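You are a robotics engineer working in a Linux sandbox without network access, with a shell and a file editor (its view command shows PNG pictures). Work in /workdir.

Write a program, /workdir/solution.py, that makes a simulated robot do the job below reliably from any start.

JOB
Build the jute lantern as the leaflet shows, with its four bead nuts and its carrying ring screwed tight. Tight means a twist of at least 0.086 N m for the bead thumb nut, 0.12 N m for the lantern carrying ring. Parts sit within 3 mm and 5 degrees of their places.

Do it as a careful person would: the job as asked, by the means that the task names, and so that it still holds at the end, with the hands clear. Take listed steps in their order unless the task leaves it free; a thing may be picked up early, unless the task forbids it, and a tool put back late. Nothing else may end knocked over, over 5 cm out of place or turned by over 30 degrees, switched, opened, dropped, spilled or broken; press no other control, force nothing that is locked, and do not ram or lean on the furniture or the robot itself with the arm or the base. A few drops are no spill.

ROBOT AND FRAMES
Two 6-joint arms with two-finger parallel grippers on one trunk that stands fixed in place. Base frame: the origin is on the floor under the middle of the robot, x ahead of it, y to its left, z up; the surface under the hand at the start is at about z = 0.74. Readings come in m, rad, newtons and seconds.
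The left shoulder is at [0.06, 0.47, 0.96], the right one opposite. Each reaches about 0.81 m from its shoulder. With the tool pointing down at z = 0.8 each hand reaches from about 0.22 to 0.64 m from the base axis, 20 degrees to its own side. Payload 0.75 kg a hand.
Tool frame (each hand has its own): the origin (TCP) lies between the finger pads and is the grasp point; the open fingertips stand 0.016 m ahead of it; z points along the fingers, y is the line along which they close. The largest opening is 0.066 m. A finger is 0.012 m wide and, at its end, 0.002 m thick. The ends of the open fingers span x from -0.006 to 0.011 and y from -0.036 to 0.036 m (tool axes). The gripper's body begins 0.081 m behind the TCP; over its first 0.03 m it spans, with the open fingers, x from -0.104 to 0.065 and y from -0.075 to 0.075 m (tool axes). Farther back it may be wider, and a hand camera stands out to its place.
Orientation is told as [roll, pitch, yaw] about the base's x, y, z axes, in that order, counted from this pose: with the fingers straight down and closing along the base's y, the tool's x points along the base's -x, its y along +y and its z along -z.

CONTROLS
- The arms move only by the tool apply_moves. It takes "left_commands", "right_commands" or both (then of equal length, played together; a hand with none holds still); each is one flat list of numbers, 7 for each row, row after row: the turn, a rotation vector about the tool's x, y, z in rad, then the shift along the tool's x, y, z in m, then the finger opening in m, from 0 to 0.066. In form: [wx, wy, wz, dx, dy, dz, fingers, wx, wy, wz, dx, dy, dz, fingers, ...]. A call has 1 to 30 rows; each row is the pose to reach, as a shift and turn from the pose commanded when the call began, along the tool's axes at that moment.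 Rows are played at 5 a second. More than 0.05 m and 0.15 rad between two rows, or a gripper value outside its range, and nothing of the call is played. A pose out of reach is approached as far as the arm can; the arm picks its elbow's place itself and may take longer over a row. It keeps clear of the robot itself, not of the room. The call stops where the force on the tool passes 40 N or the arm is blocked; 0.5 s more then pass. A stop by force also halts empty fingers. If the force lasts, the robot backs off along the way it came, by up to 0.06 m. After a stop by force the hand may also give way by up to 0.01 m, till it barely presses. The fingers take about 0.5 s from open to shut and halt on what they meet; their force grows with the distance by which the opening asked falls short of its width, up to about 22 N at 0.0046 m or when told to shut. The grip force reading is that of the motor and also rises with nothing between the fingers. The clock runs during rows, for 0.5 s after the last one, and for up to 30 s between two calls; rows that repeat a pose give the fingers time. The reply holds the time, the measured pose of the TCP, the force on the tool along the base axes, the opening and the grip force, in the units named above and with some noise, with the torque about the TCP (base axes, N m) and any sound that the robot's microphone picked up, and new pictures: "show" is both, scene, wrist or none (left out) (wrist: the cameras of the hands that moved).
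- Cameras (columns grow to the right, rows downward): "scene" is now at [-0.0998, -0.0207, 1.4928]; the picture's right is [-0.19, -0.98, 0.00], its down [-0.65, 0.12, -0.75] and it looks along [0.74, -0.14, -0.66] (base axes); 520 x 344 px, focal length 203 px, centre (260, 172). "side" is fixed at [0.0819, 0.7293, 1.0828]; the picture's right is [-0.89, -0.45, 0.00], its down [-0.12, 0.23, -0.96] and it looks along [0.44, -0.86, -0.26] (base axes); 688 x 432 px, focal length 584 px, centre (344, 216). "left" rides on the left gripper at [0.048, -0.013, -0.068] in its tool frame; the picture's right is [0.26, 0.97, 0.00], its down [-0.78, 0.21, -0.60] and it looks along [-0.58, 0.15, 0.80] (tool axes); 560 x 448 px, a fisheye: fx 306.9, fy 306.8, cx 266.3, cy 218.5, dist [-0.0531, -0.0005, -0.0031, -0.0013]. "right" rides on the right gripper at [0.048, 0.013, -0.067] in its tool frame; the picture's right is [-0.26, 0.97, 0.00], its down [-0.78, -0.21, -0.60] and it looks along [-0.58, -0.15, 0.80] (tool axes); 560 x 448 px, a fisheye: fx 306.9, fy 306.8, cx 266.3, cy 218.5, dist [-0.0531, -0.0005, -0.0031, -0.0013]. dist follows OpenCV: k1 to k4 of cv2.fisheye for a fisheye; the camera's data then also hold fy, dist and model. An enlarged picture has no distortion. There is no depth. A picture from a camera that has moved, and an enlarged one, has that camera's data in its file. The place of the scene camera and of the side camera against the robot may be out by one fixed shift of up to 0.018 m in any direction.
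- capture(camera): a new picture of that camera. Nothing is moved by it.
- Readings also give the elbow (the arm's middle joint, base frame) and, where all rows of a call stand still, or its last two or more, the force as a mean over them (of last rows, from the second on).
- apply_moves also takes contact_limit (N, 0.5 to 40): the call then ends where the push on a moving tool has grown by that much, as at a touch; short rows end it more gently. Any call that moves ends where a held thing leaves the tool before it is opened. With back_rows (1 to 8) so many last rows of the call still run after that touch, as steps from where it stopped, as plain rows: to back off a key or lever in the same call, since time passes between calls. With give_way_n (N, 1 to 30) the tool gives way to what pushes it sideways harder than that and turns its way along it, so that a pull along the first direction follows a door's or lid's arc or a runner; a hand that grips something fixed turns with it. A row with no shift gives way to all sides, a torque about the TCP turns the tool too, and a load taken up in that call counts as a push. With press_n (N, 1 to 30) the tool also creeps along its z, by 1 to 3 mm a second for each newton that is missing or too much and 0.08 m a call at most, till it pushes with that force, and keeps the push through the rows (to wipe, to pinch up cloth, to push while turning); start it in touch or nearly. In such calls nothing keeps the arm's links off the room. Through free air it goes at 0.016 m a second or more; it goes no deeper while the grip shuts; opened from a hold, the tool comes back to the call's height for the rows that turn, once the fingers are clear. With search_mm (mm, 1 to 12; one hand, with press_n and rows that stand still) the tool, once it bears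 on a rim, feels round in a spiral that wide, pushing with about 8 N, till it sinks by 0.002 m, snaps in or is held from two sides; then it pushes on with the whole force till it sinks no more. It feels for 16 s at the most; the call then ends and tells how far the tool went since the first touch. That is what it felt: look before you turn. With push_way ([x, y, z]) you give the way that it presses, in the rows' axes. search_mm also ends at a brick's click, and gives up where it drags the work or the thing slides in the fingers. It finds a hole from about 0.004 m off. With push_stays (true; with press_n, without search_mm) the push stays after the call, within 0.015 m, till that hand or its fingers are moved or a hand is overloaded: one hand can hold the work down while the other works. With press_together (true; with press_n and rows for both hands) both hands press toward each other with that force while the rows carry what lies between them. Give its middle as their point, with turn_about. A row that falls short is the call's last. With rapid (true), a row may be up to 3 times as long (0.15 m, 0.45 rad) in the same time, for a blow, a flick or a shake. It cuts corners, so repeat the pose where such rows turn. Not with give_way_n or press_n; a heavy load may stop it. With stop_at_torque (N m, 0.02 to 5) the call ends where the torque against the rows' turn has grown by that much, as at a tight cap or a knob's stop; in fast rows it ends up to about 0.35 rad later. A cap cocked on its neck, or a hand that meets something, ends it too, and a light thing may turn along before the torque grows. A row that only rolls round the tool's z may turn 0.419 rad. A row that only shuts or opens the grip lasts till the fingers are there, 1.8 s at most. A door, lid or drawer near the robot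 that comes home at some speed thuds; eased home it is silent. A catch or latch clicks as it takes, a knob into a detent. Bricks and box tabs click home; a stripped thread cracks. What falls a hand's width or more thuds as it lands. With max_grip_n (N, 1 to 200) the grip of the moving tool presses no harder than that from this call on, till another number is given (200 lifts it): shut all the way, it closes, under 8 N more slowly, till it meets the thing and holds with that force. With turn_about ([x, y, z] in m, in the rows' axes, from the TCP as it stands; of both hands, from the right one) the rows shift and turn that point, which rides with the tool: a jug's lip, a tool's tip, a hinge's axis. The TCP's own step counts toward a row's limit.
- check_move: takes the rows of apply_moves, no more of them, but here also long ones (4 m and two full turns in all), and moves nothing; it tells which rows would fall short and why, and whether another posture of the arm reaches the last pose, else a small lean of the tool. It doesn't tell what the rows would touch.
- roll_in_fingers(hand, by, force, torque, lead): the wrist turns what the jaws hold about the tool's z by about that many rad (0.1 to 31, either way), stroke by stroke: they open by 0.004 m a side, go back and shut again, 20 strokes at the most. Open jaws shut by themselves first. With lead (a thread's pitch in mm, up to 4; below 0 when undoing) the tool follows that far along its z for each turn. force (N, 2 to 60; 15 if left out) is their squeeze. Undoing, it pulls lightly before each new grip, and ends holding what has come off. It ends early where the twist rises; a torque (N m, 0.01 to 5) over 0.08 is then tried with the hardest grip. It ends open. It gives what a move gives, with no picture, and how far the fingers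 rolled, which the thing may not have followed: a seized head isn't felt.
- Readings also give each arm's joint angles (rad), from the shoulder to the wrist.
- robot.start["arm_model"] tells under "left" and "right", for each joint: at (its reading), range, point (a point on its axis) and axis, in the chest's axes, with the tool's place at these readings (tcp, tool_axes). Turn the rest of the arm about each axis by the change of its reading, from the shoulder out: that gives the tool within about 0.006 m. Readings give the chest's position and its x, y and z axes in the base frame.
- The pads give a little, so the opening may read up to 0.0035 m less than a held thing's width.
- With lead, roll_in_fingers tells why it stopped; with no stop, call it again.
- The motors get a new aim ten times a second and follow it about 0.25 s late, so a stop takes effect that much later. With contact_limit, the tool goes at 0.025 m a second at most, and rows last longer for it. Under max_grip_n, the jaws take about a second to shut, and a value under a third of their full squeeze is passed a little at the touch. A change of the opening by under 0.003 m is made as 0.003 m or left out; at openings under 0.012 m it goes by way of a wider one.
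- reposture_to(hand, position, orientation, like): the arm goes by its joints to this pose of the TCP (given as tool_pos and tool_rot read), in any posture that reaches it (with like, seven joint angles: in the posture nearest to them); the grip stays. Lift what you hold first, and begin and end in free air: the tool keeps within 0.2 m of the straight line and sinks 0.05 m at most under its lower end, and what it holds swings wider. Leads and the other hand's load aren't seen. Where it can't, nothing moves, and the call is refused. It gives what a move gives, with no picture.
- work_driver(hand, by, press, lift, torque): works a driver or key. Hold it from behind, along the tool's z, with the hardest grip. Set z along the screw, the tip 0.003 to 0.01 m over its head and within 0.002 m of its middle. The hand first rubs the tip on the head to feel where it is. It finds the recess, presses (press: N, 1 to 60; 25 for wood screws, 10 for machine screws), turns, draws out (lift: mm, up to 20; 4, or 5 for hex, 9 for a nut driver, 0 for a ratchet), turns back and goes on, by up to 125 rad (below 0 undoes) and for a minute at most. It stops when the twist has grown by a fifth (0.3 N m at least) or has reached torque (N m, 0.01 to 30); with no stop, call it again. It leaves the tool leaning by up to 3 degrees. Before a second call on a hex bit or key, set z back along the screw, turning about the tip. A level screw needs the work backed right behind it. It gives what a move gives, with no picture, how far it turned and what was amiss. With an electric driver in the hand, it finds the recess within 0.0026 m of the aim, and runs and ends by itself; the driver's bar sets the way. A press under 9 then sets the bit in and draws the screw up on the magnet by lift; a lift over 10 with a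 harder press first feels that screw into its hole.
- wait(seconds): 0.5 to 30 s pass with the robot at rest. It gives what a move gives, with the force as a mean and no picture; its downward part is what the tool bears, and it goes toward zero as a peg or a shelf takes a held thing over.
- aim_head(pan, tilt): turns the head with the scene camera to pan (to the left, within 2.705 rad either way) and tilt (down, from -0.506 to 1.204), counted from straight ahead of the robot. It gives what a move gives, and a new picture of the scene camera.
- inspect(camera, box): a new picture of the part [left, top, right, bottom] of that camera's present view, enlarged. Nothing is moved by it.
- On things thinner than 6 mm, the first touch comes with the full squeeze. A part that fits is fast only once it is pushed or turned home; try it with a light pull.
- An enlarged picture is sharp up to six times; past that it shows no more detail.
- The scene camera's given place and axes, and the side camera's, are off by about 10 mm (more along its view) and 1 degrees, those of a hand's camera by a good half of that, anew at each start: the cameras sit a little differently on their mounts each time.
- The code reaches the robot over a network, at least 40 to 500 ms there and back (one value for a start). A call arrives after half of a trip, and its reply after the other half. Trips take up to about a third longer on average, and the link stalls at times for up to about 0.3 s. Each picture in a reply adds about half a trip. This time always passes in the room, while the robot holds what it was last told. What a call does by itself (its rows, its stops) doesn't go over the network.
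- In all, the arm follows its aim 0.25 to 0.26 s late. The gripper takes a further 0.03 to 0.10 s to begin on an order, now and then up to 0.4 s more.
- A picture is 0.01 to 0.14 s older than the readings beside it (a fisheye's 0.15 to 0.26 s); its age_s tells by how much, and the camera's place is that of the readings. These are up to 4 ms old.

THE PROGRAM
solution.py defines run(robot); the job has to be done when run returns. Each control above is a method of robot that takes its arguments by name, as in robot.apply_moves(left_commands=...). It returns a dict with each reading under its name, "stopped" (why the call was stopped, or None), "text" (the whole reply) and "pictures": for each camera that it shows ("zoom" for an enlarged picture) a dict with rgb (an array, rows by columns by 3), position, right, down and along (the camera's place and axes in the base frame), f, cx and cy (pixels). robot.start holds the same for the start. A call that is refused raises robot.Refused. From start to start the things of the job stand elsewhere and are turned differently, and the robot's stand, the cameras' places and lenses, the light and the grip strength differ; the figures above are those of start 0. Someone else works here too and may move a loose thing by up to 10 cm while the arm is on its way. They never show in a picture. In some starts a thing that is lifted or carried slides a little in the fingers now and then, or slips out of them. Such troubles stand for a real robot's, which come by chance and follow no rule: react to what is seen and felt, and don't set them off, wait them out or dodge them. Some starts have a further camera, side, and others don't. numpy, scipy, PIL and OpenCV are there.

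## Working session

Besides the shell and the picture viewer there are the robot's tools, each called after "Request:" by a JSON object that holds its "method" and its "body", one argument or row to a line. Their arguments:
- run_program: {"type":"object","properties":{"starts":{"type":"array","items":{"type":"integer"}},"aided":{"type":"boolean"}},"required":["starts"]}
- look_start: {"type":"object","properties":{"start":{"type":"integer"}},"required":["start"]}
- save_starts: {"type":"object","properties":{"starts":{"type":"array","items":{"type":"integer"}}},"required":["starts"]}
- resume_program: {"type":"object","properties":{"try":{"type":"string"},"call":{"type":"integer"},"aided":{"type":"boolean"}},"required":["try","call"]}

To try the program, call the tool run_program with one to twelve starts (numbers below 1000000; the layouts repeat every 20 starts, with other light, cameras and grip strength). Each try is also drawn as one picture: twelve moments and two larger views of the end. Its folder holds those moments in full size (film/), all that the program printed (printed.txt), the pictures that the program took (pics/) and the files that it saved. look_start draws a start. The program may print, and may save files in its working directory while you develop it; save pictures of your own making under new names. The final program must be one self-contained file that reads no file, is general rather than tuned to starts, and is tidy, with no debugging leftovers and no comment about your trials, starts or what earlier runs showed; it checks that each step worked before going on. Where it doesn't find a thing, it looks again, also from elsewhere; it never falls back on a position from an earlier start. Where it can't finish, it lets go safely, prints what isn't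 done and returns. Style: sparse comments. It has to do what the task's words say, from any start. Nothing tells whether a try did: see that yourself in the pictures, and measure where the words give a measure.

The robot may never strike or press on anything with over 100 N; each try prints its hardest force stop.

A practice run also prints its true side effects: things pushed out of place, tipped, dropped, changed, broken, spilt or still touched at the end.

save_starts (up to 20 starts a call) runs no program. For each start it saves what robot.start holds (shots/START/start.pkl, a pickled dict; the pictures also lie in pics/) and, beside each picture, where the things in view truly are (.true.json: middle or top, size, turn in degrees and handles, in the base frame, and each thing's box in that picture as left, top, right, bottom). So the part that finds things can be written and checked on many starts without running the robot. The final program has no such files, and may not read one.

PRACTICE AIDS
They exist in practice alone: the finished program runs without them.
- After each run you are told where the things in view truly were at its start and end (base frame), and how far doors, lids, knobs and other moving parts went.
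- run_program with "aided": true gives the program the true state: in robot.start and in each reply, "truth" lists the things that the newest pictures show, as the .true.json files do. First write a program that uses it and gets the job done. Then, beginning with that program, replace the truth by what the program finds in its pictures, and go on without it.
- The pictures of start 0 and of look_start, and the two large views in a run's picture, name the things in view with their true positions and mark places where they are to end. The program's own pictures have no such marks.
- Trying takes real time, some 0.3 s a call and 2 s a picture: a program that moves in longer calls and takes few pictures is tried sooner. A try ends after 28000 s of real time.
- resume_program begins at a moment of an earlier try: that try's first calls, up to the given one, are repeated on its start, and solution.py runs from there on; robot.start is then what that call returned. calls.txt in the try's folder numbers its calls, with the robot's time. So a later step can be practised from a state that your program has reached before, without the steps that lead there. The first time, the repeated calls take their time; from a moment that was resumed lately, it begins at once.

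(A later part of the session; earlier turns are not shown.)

```bash
cd /workdir && ls && wc -l src/*.py && cat solution.py
```

```text
dev
pics
runs
shots
solution.py
src
start0
tools
   145 src/a_geom.py
   374 src/b_shapes.py
   261 src/c_vision.py
   228 src/d_arm.py
   186 src/e_cell.py
   146 src/f_survey.py
   130 src/g_grips.py
   284 src/h_hands.py
   203 src/i_find.py
   357 src/j_job.py
  2314 total
exec(open('/workdir/dev/harness.py').read())
def go(robot):
    w,name=restore(robot)
    for n,place in enumerate(w.places()):
        if n<int(name) or place.kind=='nut': continue
        log('STEP',n,place.kind); w.fit_in(place); checkpoint(w,str(n+1))
    w.check_lantern()
_play=Arm.play
def play(self,*a,**k):
    if STATE['t']>1200: raise RuntimeError('time')
    return _play(self,*a,**k)
Arm.play=play
Builder.persist=lambda self,step,place: step(place,1)
run=guarded(go)
```

```bash
cd /workdir && cat src/j_job.py
```

```text
# ---------------------------------------------------------------- the job

RELAY = 1.2
STANDS = dict(post=yawed(EYE, 360, 45), ring=yawed(RING_LYING, 360, 45), candle=[EYE] + yawed(ON_SIDE, 360, 45))
# Pitch and depth of the thread, the squeeze to turn with, and the twist to end at.
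THREADS = dict(nut=(0.8 * MM, 5.3 * MM, 20, 0.14), ring=(1.0 * MM, 6.4 * MM, 12, 0.18))


class Planner(Finder):
    """Each plan is a cost and the first thing to do."""

    def stage(self, arm, part, grips, poses, rise, spare=1.0, more=()):
        return Stage(arm, grips, poses, rise, self.obstacles(arm, [part], False) + list(more), spare, len(grips.T) == 1)

    def sources(self, part):
        """For each arm that may begin: its grips, and the stage of picking up unless it holds the part already."""
        arm, grips, poses = self.holder(part), self.grips[part.name], part.T @ TURNS[part.name]
        if arm:
            grips = arm.hold[None]
            grips.T = inv(arm.grip)[None]
            return {arm: (grips, [])}
        if part.name in FLIPS and lean_of(part.T) > 0.5:
            poses = np.r_[poses, part.T @ FLIPS[part.name] @ TURNS[part.name]]
        return {arm: (grips, [self.stage(arm, part, grips, poses, LIFT)]) for arm in self.arms}

    def begin(self, arm, part, grip, poses, then):
        return then if arm.held is part else partial(self.pick, arm, part, grip, poses[0], LIFT)

    def at_place(self, arm, part, grips, place):
        drops = np.repeat(place.drops, len(place.turns))
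        poses = shifted(np.tile(place.T @ place.turns, (len(place.drops), 1, 1)), np.outer(drops, UP))
        stage = self.stage(arm, part, grips, poses, place.mouths[0] + 0.014 - drops[:, None, None], 0.5)
        stage.cost += (1.0 * (drops > 0) + 40 * drops)[:, None]
        return stage

    def last_leg(self, arm, part, place):
        """Where the part is to go after a change of grip; a lying candle has to be stood up first."""
        grips = self.grips[part.name]
        if part.name != 'candle' or lean_of(part.T) < 0.5:
            return self.at_place(arm, part, grips, place)
        stage = self.stage(arm, part, grips, at(*self.free_spots(part)[0]) @ TURNS[part.name], LIFT)
        stage.cost += RELAY
        return stage

    def plan(self, parts, place, straight=True):
        """The cheapest way for one of the parts to its place: straight, by way of the mat, or from hand to hand."""
        best, sources = (np.inf, None, None), {part: self.sources(part) for part in parts}
        for part in parts if straight else []:
            for arm, (grips, picks) in sources[part].items():
                cost, j, poses = cheapest(*picks, self.at_place(arm, part, grips, place), limit=best[0])
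                if poses:
                    best = cost, part, self.begin(arm, part, grips[j], poses, partial(self.insert, arm, place, poses[-1]))
        for part in parts:
            puts = {arm: self.last_leg(arm, part, place) for arm in self.arms}
            least = min(cheapest(*picks)[0] if picks else 0 for _, picks in sources[part].values())
            least += RELAY + min(cheapest(stage, limit=best[0] - RELAY - least)[0] for stage in puts.values())
            for ways in [self.handovers] * (part.name in ('panel', 'plate')) + [self.stopovers]:
                if least < best[0]:
                    best = min([best, *ways(part, sources[part], puts, best[0])], key=first)
        note('PLAN', place.kind, best[0], best[2] and best[2].func.__name__, best[2] and [a.name for a in best[2].args if isinstance(a, Arm)][0])
        return best

    def free_spots(self, part):
        """Spots on the mat with room for the part, those first that both hands reach well and that were seen bare."""
        points = np.c_[tuple(grid(np.arange(-0.16, 0.11, 0.03), np.arange(-0.27, 0.28, 0.03), [0]))]
        size = 0.03 if part.name == 'ring' else part.shape.width
        things = [thing for thing in self.landmarks[1:] + self.parts if thing is not part] + [self.leaflet]
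        room = clearance(np.c_[points + 0.008 * UP, np.full(len(points), size)][:, None], things, 0.06)
        far = np.max([norm(points - arm.frames(HOME)[0][:3, 3], axis=1) for arm in self.arms], 0)
        around = (points[:, None] + np.r_[circle(6), [UP * 0]] * size).reshape(-1, 3)
        bare = np.any([survey.bare(around, []) for survey in self.overviews], 0).reshape(len(points), -1).all(1)
        fits = (room > 0.02) & (points[:, 0] - size > DIM['mat_x0'] * MM)
        return points[fits][np.argsort((far - 2 * room - bare)[fits])]

    def stands(self, part):
        """Poses in which the part can be left, each with the way to leave it there."""
        if part.name not in ('panel', 'plate'):
            turns = STANDS.get(part.name, [EYE])[:1 if part.name == 'candle' and lean_of(part.T) < 0.5 else None]
            for point, R in itertools.product(self.free_spots(part)[:8 if len(turns) == 1 else 4], turns):
                yield resting(part.shape, R, point), self.set_down
        elif self.holder(part):
            for point in HOLDERS[part.name]:
                slot = Place(part.name, self.bench, point, [14])
                if not any(slot.has_entered(other) for other in self.loose(part.name)):
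                    yield slot.T, partial(self.slot_in, slot) if part.name == 'panel' else self.set_down

    def stopovers(self, part, sources, puts, limit):
        for T, leave in self.stands(part):
            poses = T @ TURNS[part.name]
            rest = RELAY + min(cheapest(self.stage(arm, part, put.grips, poses, LIFT), put, limit=limit - RELAY)[0]
                               for arm, put in puts.items())
            for arm, (grips, picks) in sources.items() if rest < limit else []:
                cost, j, found = cheapest(*picks, self.stage(arm, part, grips, poses, LIFT), limit=limit - rest)
                if found:
                    limit = cost + rest - 0.05
                    yield cost + rest, part, self.begin(arm, part, grips[j], found, partial(leave, arm, found[-1]))

    def handovers(self, part, sources, puts, limit):
        for giver, (grips, picks) in sources.items():
            taker = self.other(giver)
            for ahead, yaw in itertools.product((0.3, 0.37), vec(0, 25, -25, 50, -50) * DEG):
                poses = at(*carry(self.trunk.T, vec(ahead, 0, 0))[:2], 0.2, yaw) @ TURNS[part.name]
                take = self.stage(taker, part, puts[taker].grips, poses, 0)
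                for _ in range(8):
                    rest, k, taken = cheapest(take, puts[taker], limit=limit - RELAY)
                    if not taken:
                        break
                    grip = take.grips[k]
                    T = taken[0] @ grip.T
                    hands = [body for step in (0, T[:3, :3] @ grip.out) for body in taker.bodies(taker.solve(shifted(T, step)), grip.gap())]
                    cost, j, found = cheapest(*picks, self.stage(giver, part, grips, poses, 0, more=hands), limit=limit - RELAY - rest)
                    if found:
                        limit = cost + rest + RELAY - 0.05
                        then = partial(self.hand_over, giver, found[-1], grip, inv(found[-1]) @ taken[0])
                        yield cost + rest + RELAY, part, self.begin(giver, part, grips[j], found, then)
                        break
                    take.cost[norm((poses[:, None] @ take.grips.T - T)[..., :3, 3], axis=-1) < 0.008] = np.inf


class Builder(Planner):
    def __init__(self, robot):
        super().__init__(robot)
        self.done, self.mishaps = [], (Trouble, robot.Refused, ValueError)

    def places(self):
        """The leaflet's steps in their order."""
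        base, rod = self.base, DIM['rod']
        yield Place('socket', base, (0, 0, 12), [6], drops=[3])
        yield Place('candle', base, (0, 0, 15.5), [14.5], drops=[8])
        for k in (0, 3, 1, 2):
            yield Place('post', base, (*np.multiply(CORNERS[k], rod), 12), [129, 108, 6], np.pi + k * np.pi / 2)
        for i, j in ((1, 0), (-1, 0), (0, 1), (0, -1)):
            posts = [part for part in self.built if part.name == 'post' and part.p @ (i, j, 0) > 0]
            label = 'lattice' if j else 'rosette'
            yield Place('panel', base, (i * rod, j * rod, 18), [100], abs(j) * np.pi / 2, label, posts, drops=[10, 20, 30, 40])
        yield Place('plate', base, (0, 0, 118), [23])
        plate = self.built[-1]
        for k in (0, 3, 1, 2):
            yield Place('nut', base, (*np.multiply(CORNERS[k], rod), 139), [9.5], slack=1.5)
        yield Place('roof', plate, (0, 0, 1), [7], guides=[plate])
        roof = self.built[-1]
        yield Place('ring', roof, (0, 0, DIM['knob_z'] + 6.4), [3.6], guides=[roof], slack=1.0)

    def candidates(self, place):
        return [part for part in self.loose(place.kind) if part.label == place.label]

    def choose(self, place):
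        """Looks the bench over and returns the part that is best taken next."""
        self.scan()
        if not self.candidates(place):
            self.hunt(lambda: self.candidates(place))
        parts = self.candidates(place)
        if not parts:
            raise Trouble(f'no {place.kind} is in sight')
        part = parts[0] if len(parts) == 1 else self.plan(parts, place)[1] or parts[0]
        return part if part.name in HOLDERS and part.shown else self.examine(part)

    def fetch(self, place, regrip):
        """Gets a part of the right kind into its place, and returns the arm that holds it there."""
        part = next((part for part in self.parts if part not in self.built and part.name == place.kind
                     and (self.holder(part) or place.has_entered(part))), None) or self.choose(place)
        if place.has_entered(part) and not self.holder(part):
            return self.reseat(part, place)
        regrip &= bool(self.holder(part))
        for _ in range(7):
            action = self.plan([part], place, not regrip)[2] or regrip and self.plan([part], place)[2]
            if not action:
                break
            action()
            if action.func == self.insert:
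                return action.args[0]
            regrip = False
        raise Trouble(f'no hand can bring the {part.name} to its place')

    def reseat(self, part, place):
        """Takes hold again of a part that has stuck on its way in, and brings it home."""
        (_, j, poses), arm = min([(cheapest(*picks), arm) for arm, (_, picks) in self.sources(part).items()], key=lambda way: way[0][0])
        if not poses:
            raise Trouble(f'no hand can reach the stuck {part.name}')
        self.pick(arm, part, self.grips[part.name][j], poses[0], 0)
        self.insert(arm, place, place.T @ place.turn_of(part))
        return arm

    def put(self, place, attempt):
        arm = self.fetch(place, attempt % 2 == 0)
        part = arm.held
        self.jostled()
        self.let_go(arm)
        for wide in (1, 9):
            part.cov = wide * spread(1, 1.5, 1, 2)
            place.confine(part)
            (share, _), = self.look([arm, self.other(arm), self.head], [part], [self.spot(part)])
            if share > 0.45:
                break
        aside, height, lean = place.miss(part)
        note('PLACED', part.name, share, aside / MM, height / MM, lean / DEG)
        if share < 0.25:
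            self.forget(part)
        if share < 0.25 or aside > 3 * MM or place.rise(part) > place.slack + MM or lean > 5 * DEG:
            raise Trouble(f'the {part.name} does not sit in its place')
        if place.kind not in THREADS:
            place.settle(part)
        self.built.append(part)

    def screw(self, place, attempt):
        """Turns the last part home stroke by stroke, and judges by its height and by the twist that it takes."""
        part = self.built[-1]
        pitch, depth, squeeze, torque = THREADS[part.name]
        height = place.miss(part)[1]
        _, arm, grip, high, low = min([self.arc(arm, part, place.T @ at(0, 0, height)) for arm in self.arms], key=first)
        if not grip:
            raise Trouble(f'no hand can turn the {part.name}')
        period = 1e-3 if part.name == 'nut' else np.pi if high - low > np.pi else np.pi / 2
        note('ARC', part.name, arm.name, np.arccos(-grip.T[2, 2]) / DEG, high / DEG, low / DEG)

        def poses(headings, drops=0.0):
            return place.T @ frame(rot_z(headings), np.multiply.outer(height - drops, UP)) @ grip.T

        def start():
            return min(high + 0.2 - (high + 0.2 - yaw_of(inv(place.T) @ part.T)) % period, high)

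        def sweep(begin, end, drop=0.0):
            shares = np.linspace(0, 1, int(abs(end - begin) / (7.8 * DEG)) + 2)[1:]
            return arm.solve(poses(begin + shares * (end - begin), shares * drop))

        self.park(self.other(arm))
        part.T = place.T @ at(0, 0, height, yaw_of(inv(place.T) @ part.T))
        self.reach(arm, part, Grips(**{**vars(grip), 'T': inv(part.T) @ poses(start())}))
        turned, looked, overrun, felt, idle = 0.0, 0.0, 0.0, 0, []
        while turned < 2 * np.pi * (depth / pitch + 4):
            headings = np.linspace(high, low, 60)
            headings = headings[leeway(arm.solve(poses(headings))) > -0.02]
            high, low = headings[[0, -1]] if len(headings) > 30 else (high, low)
            begin = heading = start()
            self.adjust(arm, poses(heading), carry(place.T, height * UP), 0.7 * MM, 3)
            arm.set_gap(0, max_grip_n=squeeze)
            note('shut', state(self, arm))
            if arm.opening < 4 * MM:
                raise Trouble(f'the grip missed the {part.name}')
            near, tight = height + depth < pitch * (1.1 + (begin - low) / (2 * np.pi)), False
            while heading > low + 1e-3 and not tight and not (felt and begin - heading > 0.5):
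                end = max(heading - 0.7, low) if near else low
                try:
                    arm.play(sweep(heading, end, pitch * (heading - end) / (2 * np.pi) + 0.5 * MM), free=False, stop_at_torque=torque)
                except Stopped:
                    tight, end = True, heading + wrap(yaw_of(inv(place.T) @ arm.hand() @ inv(grip.T)) - heading)
                height = max(height - pitch * (heading - end) / (2 * np.pi), -depth)
                heading, twist = end, arm.moment @ arm.hand()[:3, 2] / max(-grip.T[2, 2], 0.7)
                note('   turn', heading / DEG, 'twist', twist, tight, state(self, arm), 'lag', (arm.command - arm.q) * 1e3)
                tight |= near and len(idle) > 0 and np.median(idle) - twist > 0.7 * torque
                idle += [twist] * (not near or len(idle) < 3)
            turned, overrun = turned + begin - heading, overrun + (begin - heading) * (height + depth < 0.6 * MM)
            part.T = place.T @ at(0, 0, height, yaw_of(inv(place.T) @ part.T) + heading - begin)
            arm.play([arm.q], free=False)
            arm.set_gap(grip.gap())
            arm.play(sweep(heading, start()), rest=2)
            if near or tight or part.name == 'ring' or turned > looked + 4.5:
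                part.cov, looked = spread(0.3, 6, 0.4, 0.8), turned
                self.jostled()
                self.look([arm, self.head], [part], [self.spot(part)])
                height = place.miss(part)[1]
            felt = felt + 1 if tight and height + depth < 1.2 * MM else max(felt - 1, 0)
            note('STROKE', 'turns', turned / 2 / np.pi, 'height', (height + depth) / MM, 'tight', tight, 'felt', felt, 'over', overrun / 2 / np.pi)
            if felt == 3 or overrun > 2.8 * np.pi * MM / pitch:
                return self.let_go(arm)
        raise Trouble(f'the {part.name} does not screw home')

    def recover(self, place):
        """Brings both hands into the clear after a mishap."""
        for arm in self.arms:
            if arm.held and not self.has_load(arm):
                self.forget(arm.held)
                arm.held = None
            if arm.held:
                inside = place.has_entered(arm.held)
                rise = place.mouths[0] + 0.014 - place.miss(arm.held)[1] if inside else LIFT - arm.held.p[2]
                if rise > 0:
                    arm.slide(shifted(arm.hand(), UP * rise), 0.004, rest=2, partly=True)
            elif arm.hold:
                self.let_go(arm)
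        self.find_base()

    def persist(self, step, place):
        for attempt in range(1, 7):
            try:
                return step(place, attempt)
            except self.mishaps as trouble:
                note('TROUBLE', repr(trouble))
                last = trouble
            try:
                self.recover(place)
            except self.mishaps as trouble:
                print(f'No clean way out: {trouble}.')
        raise last

    def prepare(self):
        for arm in self.arms:
            arm.sync(HOME)
        self.find_kit()
        self.find_leaflet(self.overview())
        self.scan()
        for arm in self.arms:
            self.tune(arm)
            self.park(arm)

    def fit_in(self, place):
        self.persist(self.put, place)
        if place.kind in THREADS:
            self.persist(self.screw, place)
        self.done.append(place)

    def check_lantern(self):
        """Looks at the finished lantern with the hands away."""
        for arm in self.arms:
            self.park(arm)
        self.find_base()
        for place, part in zip(self.done[-2:], self.built[-2:]):
            part.cov = spread(1.5, 2, 1.5, 1.5)
            (share, _), = self.look([self.head], [part], [self.spot(part)])
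            aside, height, lean = place.miss(part)
            note('FINAL', part.name, share, aside / MM, height / MM, lean / DEG)
            if share < 0.25 or aside > 3 * MM or height > 3 * MM or lean > 5 * DEG:
                raise Trouble(f'the {part.name} has left its place')

    def put_away(self, arm):
        """Leaves the held part on a stand or, failing that, on the mat as it hangs."""
        part = arm.held
        grips = self.sources(part)[arm][0]
        spots = [(resting(part.shape, part.T[:3, :3], point), self.set_down) for point in self.free_spots(part)[:8]]
        for T, leave in [*self.stands(part), *spots]:
            poses = cheapest(self.stage(arm, part, grips, T @ TURNS[part.name], LIFT))[2]
            if poses:
                return leave(arm, poses[0])

    def withdraw(self):
        for arm in self.arms:
            try:
                if arm.held:
                    self.put_away(arm)
                self.park(arm)
            except self.mishaps as trouble:
                print(f'The {arm.name} arm stays where it is: {trouble}.')


def run(robot):
    builder = Builder(robot)
    try:
        builder.prepare()
        for place in builder.places():
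            builder.fit_in(place)
        builder.check_lantern()
        print('The lantern is built.')
    except builder.mishaps as trouble:
        left = {kind: count - sum(place.kind == kind for place in builder.done) for kind, count in KIT.items()}
        print(f'Not done: {trouble}. Still to fit:', ', '.join(f'{n} x {kind}' for kind, n in left.items() if n) or 'nothing')
        builder.withdraw()
```

```bash
cd /workdir && cat src/h_hands.py src/g_grips.py
```

```text
# ---------------------------------------------------------------- basic skills

LIFT = 0.036
# The parts that give in a grip, and the squeeze to hold them with.
SOFT = dict(roof=7, ring=12)


class Place:
    """Where a kind of part belongs on its anchor.

    On its way in it can catch at the mouths, and from the drops it slides home by itself: both are heights over that place.
    """

    def __init__(self, kind, anchor, point, mouths, yaw=0.0, label=None, guides=(), slack=1.3, drops=()):
        self.kind, self.anchor, self.label, self.guides = kind, anchor, label, list(guides)
        self.turns, self.drops = TURNS['nut' if kind == 'ring' else kind], vec(0, *drops) * MM
        self.offset, self.mouths, self.slack = at(*vec(*point) * MM, yaw), [mouth * MM for mouth in mouths], slack * MM

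    @property
    def T(self):
        return self.anchor.T @ self.offset

    def miss(self, part):
        """How far the part is off sideways, how high it stands, and by how much it leans."""
        local = inv(self.T) @ part.T
        return norm(local[:2, 3]), local[2, 3], lean_of(local)

    def rise(self, part):
        """How high the part's highest side stands over its seat."""
        _, height, lean = self.miss(part)
        return height + max(lean - 0.7 * DEG, 0) * part.shape.width

    def has_entered(self, part):
        aside, height, lean = self.miss(part)
        return aside < 12 * MM and height < self.mouths[0] + 2 * MM and lean < 12 * DEG

    def turn_of(self, part):
        """That one of the part's equal turns which it is nearest to."""
        return min(self.turns, key=lambda T: abs(yaw_of(inv(self.T @ T) @ part.T)))

    def confine(self, part):
        """A part that is well into its place has only its play to be off sideways."""
        gain = part.cov[:, 3:5] @ np.linalg.inv(part.cov[3:5, 3:5] + np.eye(2) * (0.7 * MM) ** 2)
        part.T, part.cov = nudged(part.T, gain @ (self.T[:2, 3] - part.p[:2])), part.cov - gain @ part.cov[3:5]

    def settle(self, part):
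        """Takes the part to rest flat on its seat."""
        local = inv(self.T) @ part.T
        part.T = self.T @ at(*local[:2, 3], 0, yaw_of(local))


class Worker(Cell):
    def __init__(self, robot):
        super().__init__(robot)
        self.grips = make_grips(self.shapes)

    def tune(self, arm):
        """Learns the arm's errors from a few looks at the base."""
        target, good = vec(-0.02, -0.03 * arm.side, 0.03), 0
        for n, (heading, rise) in enumerate([(35, 50), (5, 30), (85, 35), (45, 70), (50, 22), (20, 45), (70, 55), (30, 35)]):
            def wish(h, r, far):
                return 4 * wrap(h - heading * DEG * arm.side) ** 2 + 6 * (r - rise * DEG) ** 2 + 4 * far

            q = self.viewpoint(arm, target, 0.05, wish, self.landmarks, near=0.33 if n == 0 else 0.2)
            if q is None:
                continue
            self.travel(arm, q, (0.05, 0.016, OPEN, 0.03)[n % 4])
            self.look([arm], spots=[(target, 0.1)])
            good += self.quality > 0.45
            if good < 2 and self.quality < 0.45:
                good = 0
                arm.start_afresh()
            if n < 3 or np.trace(arm.mount.cov[3:, 3:]) > (2 * MM) ** 2:
                self.find_mount(arm)
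            if good == 5:
                return
        if good < 3:
            raise Trouble(f'the {arm.name} hand camera does not make out the base')

    def adjust(self, arm, goal, point, tolerance, tries=5):
        """Trims the hand until the point that it carries (given where it is to be) is within tolerance across."""
        local = carry(inv(goal), point)
        for _ in range(tries):
            hand = arm.hand()
            miss, askew = point - carry(hand, local), norm(twist_between(hand, goal)[:3])
            if norm(miss[:2]) < tolerance and abs(miss[2]) < tolerance + MM and askew < 0.8 * DEG:
                return
            arm.slide(goal if askew > 0.5 * DEG else shifted(hand, miss))

    def spot(self, part):
        return carry(part.T, part.shape.middle), 1.15 * part.shape.radius + 4 * MM

    def holder(self, part):
        return next((arm for arm in self.arms if arm.held is part), None)

    def check_hold(self, arm, eyes, spots, also=(), inside=None):
        """Measures how the held part sits; between flat pads it can slide two ways and pivot."""
        part, hand = arm.held, arm.hand()
        if not self.has_load(arm):
            raise Trouble(f'the {part.name} has left the {arm.name} hand')
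        self.squash(arm)
        x, y, z = hand[:3, :3].T
        ways = vec([*y, *np.cross(y, part.p - carry(hand, TIP))], [0, 0, 0, *x], [0, 0, 0, *z]).T * [2.5 * DEG, 2.5 * MM, 2.5 * MM]
        for wide in (1, 16):
            part.cov = wide * (ways @ ways.T + spread(0.8, 0.8, 0.6, 0.6))
            if inside and wide == 1:
                inside.confine(part)
            for body in also:
                body.cov = spread(0.2, 1, 0.4, 0.3)
            (share, count), *_ = self.look(eyes, [part, *also], spots, starts=16 * int(np.sqrt(wide)))
            if share > 0.5:
                return
        if share < 0.3 and count > 8:
            raise Trouble(f'the {part.name} is not in the {arm.name} hand as it should be')

    def squash(self, arm):
        if arm.held.name in SOFT:
            note('squash', state(self, arm))
            factor = min((arm.opening + 0.7 * MM) / arm.hold.width, 1)
            arm.held.shape = self.shapes[arm.held.name].squashed(arm.grip[1, :3], factor)

    def has_load(self, arm):
        return arm.opening > 0.45 * arm.hold.width

    def reach(self, arm, part, grip):
        """Brings the open fingers round the part."""
        was, T = part.T, part.T @ grip.T
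        self.travel(arm, arm.solve(shifted(T, T[:3, :3] @ grip.out)), grip.gap())
        part.cov = spread(1, 3, 2.5, 1.2)
        (share, count), = self.look([arm], [part], [self.spot(part)])
        change = twist_between(was, part.T)
        if share < 0.3 or count < 10 or norm(change[3:]) > 8 * MM or norm(change[:3]) > 10 * DEG:
            part.shown = 0
            raise Trouble(f'the {part.name} is not where it was')
        T, arm.hold = part.T @ grip.T, grip
        near = shifted(T, T[:3, :3] @ (grip.out - 0.018 * unit(grip.out)))
        arm.slide(near)
        self.adjust(arm, near, carry(near, TIP), 1.0 * MM, 3)
        arm.slide(T, 0.005, free=False)
        self.adjust(arm, T, carry(T, TIP), 1.2 * MM, 2)

    def pick(self, arm, part, grip, T, rise):
        """Takes the part, which lies at T, from the bench or from the other hand."""
        giver, part.T = self.holder(part), T
        if giver:
            giver.take(part)
        else:
            self.park(self.other(arm))
        self.reach(arm, part, grip)
        arm.set_gap(0, rest=1, max_grip_n=SOFT.get(part.name, 200))
        note('grip', part.name, arm.opening / MM, grip.width / MM, twist_between(part.T @ grip.T, arm.hand()) / U)
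        if not -2 * MM < grip.width - arm.opening < (10 if part.name in SOFT else 4) * MM:
            raise Trouble(f'the grip missed the {part.name}')
        arm.take(part)
        arm.grip[1, 3] = inv(grip.T)[1, 3]
        if giver:
            self.let_go(giver)
            self.park(giver)
        elif rise:
            arm.slide(shifted(arm.hand(), UP * rise), 0.006, rest=3, partly=True)
        self.squash(arm)
        part.cov = spread(2.5, 2.5, 1.5, 1.5)
        self.look([arm], [part], [self.spot(part)])

    def let_go(self, arm):
        """Opens as wide as there is room for, and backs off until the fingers are clear."""
        hand, grip = arm.hand(), arm.hold
        out = hand[:3, :3] @ grip.out
        q = arm.solve(shifted(hand, np.outer([0, 0.5, 1], out)))
        things = self.obstacles(arm, [part for part in self.parts if norm(part.p - carry(hand, inv(grip.T)[:3, 3])) < 8 * MM])
        roomy = [share for share in (2, 1.5, 1, 0.75) if clearance(arm.hull(q, grip.gap(share)), things, 0.01).min() > 3 * MM]
        arm.play([arm.q], free=False)
        if arm.held:
            arm.held.shape, arm.held = self.shapes[arm.held.name], None
        arm.set_gap(grip.gap(max(roomy, default=0.5)), max_grip_n=200)
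        arm.hold = None
        arm.slide(shifted(hand, out), 0.007, rest=3, partly=True)

    def watch(self, arm, point, radius, skip):
        """Brings the idle hand's camera to see the point across the working hand's line of sight."""
        helper, way = self.other(arm), point - arm.camera().p

        def wish(heading, rise, far):
            return 1.2 * np.cos(heading - np.arctan2(way[1], way[0])) ** 2 + 4 * far + 1.5 * (rise - 0.55) ** 2

        q = self.viewpoint(helper, point, radius, wish, skip, near=0.19)
        if q is None:
            return [arm, self.head]
        self.travel(helper, q)
        return [arm, helper, self.head]

    def bring(self, arm, T, tolerance):
        self.adjust(arm, T @ inv(arm.grip), T[:3, 3], tolerance)

    def lower(self, arm, T):
        arm.slide(T @ inv(arm.grip), 0.003, free=False, rest=2)

    def insert(self, arm, place, goal):
        """Lowers the held part to its place in short steps, pecking at each mouth and wherever else it catches."""
        part, top, goal = arm.held, place.mouths[0], inv(place.T) @ goal
        drop, goal[2, 3] = goal[2, 3], 0
        floor = drop if drop > MM else -3 * MM
        radius = max(0.03, 1.1 * norm(part.shape.corners[:, :2], axis=1).max())

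        def over(height, misses=0):
            aside = 0.45 * MM * np.sqrt(misses // 2) * vec(np.cos(2.4 * misses), np.sin(2.4 * misses), 0)
            return shifted(place.T @ goal @ at(0, 0, 0, 0.4 * MM / part.shape.width * (0, 1, -1)[misses % 3]), aside + UP * height)

        if not place.has_entered(part):
            self.park(self.other(arm))
            self.travel(arm, arm.solve(over(top + 0.014) @ inv(arm.grip)))
        eyes = self.watch(arm, over(top)[:3, 3], 0.7 * radius, [part, self.base, *place.guides])
        misses, due, guided, inside = 0, np.inf, False, False
        for _ in range(50):
            spot = over(0)[:3, 3] + UP * np.clip(part.p[2] - over(0)[2, 3] - 5 * MM, 0, top)
            watching = ([arm], [], ()) if guided else (eyes, [(spot, radius)], place.guides)
            self.check_hold(arm, *watching, inside and place)
            height = place.miss(part)[1]
            note('insert', part.name, 'h', height / MM, 'due', due / MM, 'misses', misses, twist_between(over(height), part.T)[:5] / U[:5], arm.moment)
            if height < place.slack + drop:
                return
            height = place.rise(part)
            mouth = max([m for m in place.mouths if m < height + 2 * MM], default=0)
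            if height > due:
                misses, mouth = misses + 1, max(mouth, height)
                if misses > 14:
                    break
                self.jostled()
                arm.slide(over(mouth + 4 * MM) @ inv(arm.grip), 0.004)
            elif due < np.inf and not guided:
                misses = 0
            inside = mouth < top - 2 * MM
            if height > mouth + 20 * MM or not mouth:
                aim = max(height - 26 * MM, mouth + 4 * MM if mouth else floor)
                due, guided = aim + 6 * MM if aim > 0 else place.slack, aim > max(mouth, drop) + 16 * MM
                self.lower(arm, over(aim))
            else:
                self.bring(arm, over(mouth + 2.5 * MM, misses), 0.5 * MM)
                due, guided = max(mouth - 2 * MM, place.slack), False
                self.lower(arm, over(max(mouth - 6 * MM, floor), misses))
        raise Trouble(f'the {part.name} does not go in')

    def set_down(self, arm, T):
        part = arm.held
        self.park(self.other(arm))
        self.travel(arm, arm.solve(shifted(T, UP * 0.018) @ inv(arm.grip)))
        self.check_hold(arm, [arm, self.head], [self.spot(part)])
        self.bring(arm, shifted(T, UP * 0.005), 2 * MM)
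        self.lower(arm, shifted(T, -UP * 0.003))
        if part.p[2] > T[2, 3] + 4 * MM:
            raise Trouble(f'something lies under the {part.name}')
        self.let_go(arm)
        part.T, part.cov = T, spread(1, 3, 2.5, 0.5)
        self.look([arm], [part], [self.spot(part)])

    def slot_in(self, slot, arm, T):
        self.insert(arm, slot, T)
        self.let_go(arm)

    def hand_over(self, giver, T, grip, turn_by):
        part = giver.held
        self.park(self.other(giver))
        self.travel(giver, giver.solve(T @ inv(giver.grip)))
        self.check_hold(giver, [giver], [self.spot(part)])
        self.pick(self.other(giver), part, grip, part.T @ turn_by, 0)

    def arc(self, arm, part, T):
        """The best sweep of this hand round the part at T: its cost, the arm, the grip and the first and last heading."""
        things, headings = self.obstacles(arm, [part], False), np.arange(180, -540, -4) * DEG
        best = np.inf, arm, None, 0, 0
        for grip in self.grips['turn ' + part.name]:
            poses = T @ frame(rot_z(headings[:90])) @ grip.T
            q = arm.solve(poses)
            fine = (leeway(q) > 0.03) & (np.abs(q - np.roll(q, 1, 0)).max(1) < 0.2)
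            fine &= leeway(arm.solve(shifted(poses, poses[:, :3, :3] @ grip.out))) > 0
            if fine.any():
                fine[fine] = clearance(arm.hull(q[fine], grip.gap()), things, 0.01) > 2 * MM
            for start, end in np.flatnonzero(np.diff(np.r_[0, fine, fine, 0].astype(int))).reshape(-1, 2):
                spare = max(end - start - 54, 0) // 2
                high, low = headings[start + spare], headings[end - spare - 1]
                if high - low > 0.3:
                    best = min(best, (grip.cost + 2 / (high - low), arm, grip, high, low), key=first)
        return best

# ---------------------------------------------------------------- grips, and the choice among them

TIP = vec(3.9, 0, 16) * MM


def spins(count):
    return frame(rot_z(np.arange(count) * 2 * np.pi / count))


class Grips:
    """A table of ways to hold a part: the hand's pose T in the part's frame, the width held, the way out and a cost."""

    def __init__(self, **columns):
        vars(self).update(columns)

    def __getitem__(self, rows):
        return Grips(**{name: column[rows] for name, column in vars(self).items()})

    def __add__(self, more):
        return Grips(**{name: np.concatenate([column, getattr(more, name)]) for name, column in vars(self).items()})

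    def gap(self, share=1.0):
        return np.minimum(self.width + share * self.spare, OPEN)


def grips_on(shape, R, point, past, width, cost, spare=14, upward=False):
    """The fingertips go past the point by so many mm, open wider than the part by spare, and leave backward or upward."""
    each = np.ones(len(R))
    tip = (point + R[:, :, 2] * np.reshape(past, (-1, 1))) * MM
    away = np.outer(each, UP) if upward else -R[:, :, 2]
    inside = np.where(away > 0, shape.corners.max(0) - tip, tip - shape.corners.min(0)) + 5 * MM * np.abs(R[:, :, 0])
    back = (inside / np.maximum(np.abs(away), 1e-6)).min(1) + 0.02
    grips = Grips(T=frame(R, tip - R @ TIP), out=(away[:, None] @ R)[:, 0] * back[:, None],
                  width=width * each * MM, spare=spare * each * MM, cost=cost * each)
    hand = hand_spheres(1)
    points = carry(grips.T, hand[:, :3]) + (R[:, :, 1] * grips.gap(0.5)[:, None])[:, None] * hand[:, 4:]
    return grips[clearance(np.insert(points, 3, hand[:, 3], 2), [Body('part', frame(), shape)], MM) > 0]


def tilts(limit, step=7):
    return np.arange(-(limit // step), limit // step + 1) * step * DEG


def make_grips(shapes):
    grips = {}

    def add(name, *row, **options):
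        more = grips_on(shapes[name.split()[-1]], *row, **options)
        grips[name] = grips[name] + more if name in grips else more

    tilt, lean = grid(tilts(70, 5), tilts(10, 5))
    add('socket', pointing(0, tilt, lean), np.outer(12 + 2 * (np.abs(tilt) > 0.9), UP), 2, 50, 0.4 * tilt ** 2 + 12 * lean ** 2, spare=12)
    tilt, way = grid(tilts(66, 3), [-1, 1])
    add('socket', pointing(0, tilt), np.outer(way, [0, 23, 0]) + [0, 0, 12], 2, 6, 1.5 + 0.4 * tilt ** 2, spare=9, upward=True)
    tilt, lean, height = grid(tilts(84, 6), tilts(10, 5), [22, 33])
    add('candle', pointing(0, tilt, lean), np.outer(height, UP), 1, 38, 0.4 * tilt ** 2 + 12 * lean ** 2, spare=12)
    heading, tilt, height, past = grid(np.arange(8) * 45 * DEG, tilts(77), [40, 55, 70, 85, 95], [8, 3])
    corner = np.abs(np.sin(2 * heading))
    add('post', pointing(heading, tilt), np.outer(height, UP), past, 20 + 8.3 * corner,
        0.4 * tilt ** 2 + 1.5 * corner + ((height - 75) / 60) ** 2 + 0.4 * (past < 8))
    tilt, along, height = grid(tilts(84), [-30, -18, 0, 18, 30], [78, 90])
    add('panel', pointing(np.pi / 2, tilt), np.c_[0 * along, along, height], 5, 5, 0.4 * tilt ** 2 + (along / 45) ** 2, spare=11)
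    tilt, way, height = grid(vec(49, 63, 77, 91) * DEG, [-1, 1], [45, 62])
    add('panel', pointing(np.pi / 2, way * tilt), np.c_[0 * way, -30 * way, height], 5, 5, 0.6 + 0.4 * tilt ** 2, spare=11)
    tilt, way, along = grid(tilts(63), [-1, 1], [-14, 0, 14])
    add('plate', pointing(0, tilt), np.c_[along, way * 46.75, 0 * way + 3], 1, 30.3, 0.4 * tilt ** 2 + (along / 20) ** 2, upward=True)
    heading, tilt = grid(np.arange(0, 90, 10) * DEG, tilts(70))
    add('roof', pointing(heading, tilt), (0, 0, 62), 2, 2 * DIM['knob'], 0.4 * tilt ** 2)
    tilt = tilts(77)
    add('nut', pointing(0, tilt), (0, 0, 0), 3.5, 20.5, 0.4 * tilt ** 2)
    add('nut', pointing(0, tilt), (0, 0, 0), 1.0, 20.5, 1 + 0.4 * tilt ** 2, spare=9)
    tilt, loop = tilts(112), 2 * (DIM['ring'] + DIM['ring_t'])
    add('ring', pointing(np.pi / 2, tilt), (0, 0, DIM['ring_z']), 2.5, loop, 0.2 * tilt ** 2)
    tilt = tilt[np.abs(tilt) > 1.1]
    add('ring', pointing(np.pi / 2, tilt), (0, 0, 6.5), 3, 2 * DIM['hub'], 0.3 + 0.2 * tilt ** 2)
    tilt = tilts(70, 10)
    add('turn nut', pointing(0, tilt), (0, 0, 0.5), 3.5, 20.5, 0.5 * tilt ** 2, spare=9)
    add('turn ring', pointing(np.pi / 2, tilt), (0, 0, DIM['ring_z']), 4, loop, 0.5 * tilt ** 2, spare=18)
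    return grips


# The turns that leave a part as it is; some may also be taken up the other way round.
TURNS = dict(socket=spins(60), candle=spins(48), post=spins(1), panel=spins(2), plate=spins(4), roof=spins(4), nut=spins(24),
             ring=spins(2))
FLIPS = dict(post=frame(turn(np.pi * unit(vec(1, 1, 0))), UP * DIM['post_h'] * MM), nut=frame(rot_x(np.pi)))


class Stage:
    """The cost of each grip on a part at each of its poses, for one arm; room for the hand is checked on demand."""

    def __init__(self, arm, grips, poses, rise, things, spare=1.0, lax=False):
        self.arm, self.grips, self.poses, self.things, self.gap = arm, grips, poses, things, grips.gap(spare)
        self.least = -(4 if lax else 2) * MM
        T = poses[:, None] @ grips.T
        back = (T[..., :3, :3] @ grips.out[..., None])[..., 0]
        self.q = np.stack([arm.solve(shifted(T, step)) for step in (0, back, back / 2, UP * rise, UP * rise / 3)])
        free = np.maximum(leeway(self.q).min(0), -1)
        fine = (free > -0.05 * lax) & (np.abs(self.q - self.q[0]).max((0, 3)) < 1.2)
        self.cost = np.where(fine, 0.5 * np.exp(-free / 0.12) + 0.03 * self.q[0, ..., 3] ** 2, np.inf)
        self.checked = ~fine

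    def check(self, bound, count):
        """Checks the entries with the lowest bound on the whole plan's cost."""
        bound = np.where(self.checked, np.inf, bound)
        k, j = np.unravel_index(np.argsort(bound, axis=None)[:min(np.isfinite(bound).sum(), count)], bound.shape)
        room = np.full(len(k), 0.012)
        for n, q in enumerate(self.q):
            live = room > self.least
            if live.any():
                gap = self.gap[j[live]] if n < 3 else self.grips.width[j[live]]
                room[live] = np.minimum(room[live], clearance(self.arm.hull(q[k[live], j[live]], gap), self.things, 0.012))
        self.cost[k, j] += np.where(room > self.least, 3 * np.exp(-np.maximum(room, self.least) / (2 * MM)), np.inf)
        self.checked[k, j] = True


def cheapest(*stages, limit=np.inf):
    """The cheapest grip that serves all the stages: its cost, its row and the part's pose at each stage."""
    for n in range(200):
        lows = [stage.cost.min(0) for stage in stages]
        total = stages[0].grips.cost + sum(lows)
        j = int(total.argmin())
        picks = [int(stage.cost[:, j].argmin()) for stage in stages]
        if not total[j] < limit:
            break
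        if all(stage.checked[k, j] for stage, k in zip(stages, picks)):
            return total[j], j, [stage.poses[k] for stage, k in zip(stages, picks)]
        for stage, low in zip(stages, lows):
            stage.check(stage.cost + total - np.where(np.isfinite(low), low, 0), 100 + 20 * n)
    return np.inf, None, None
```

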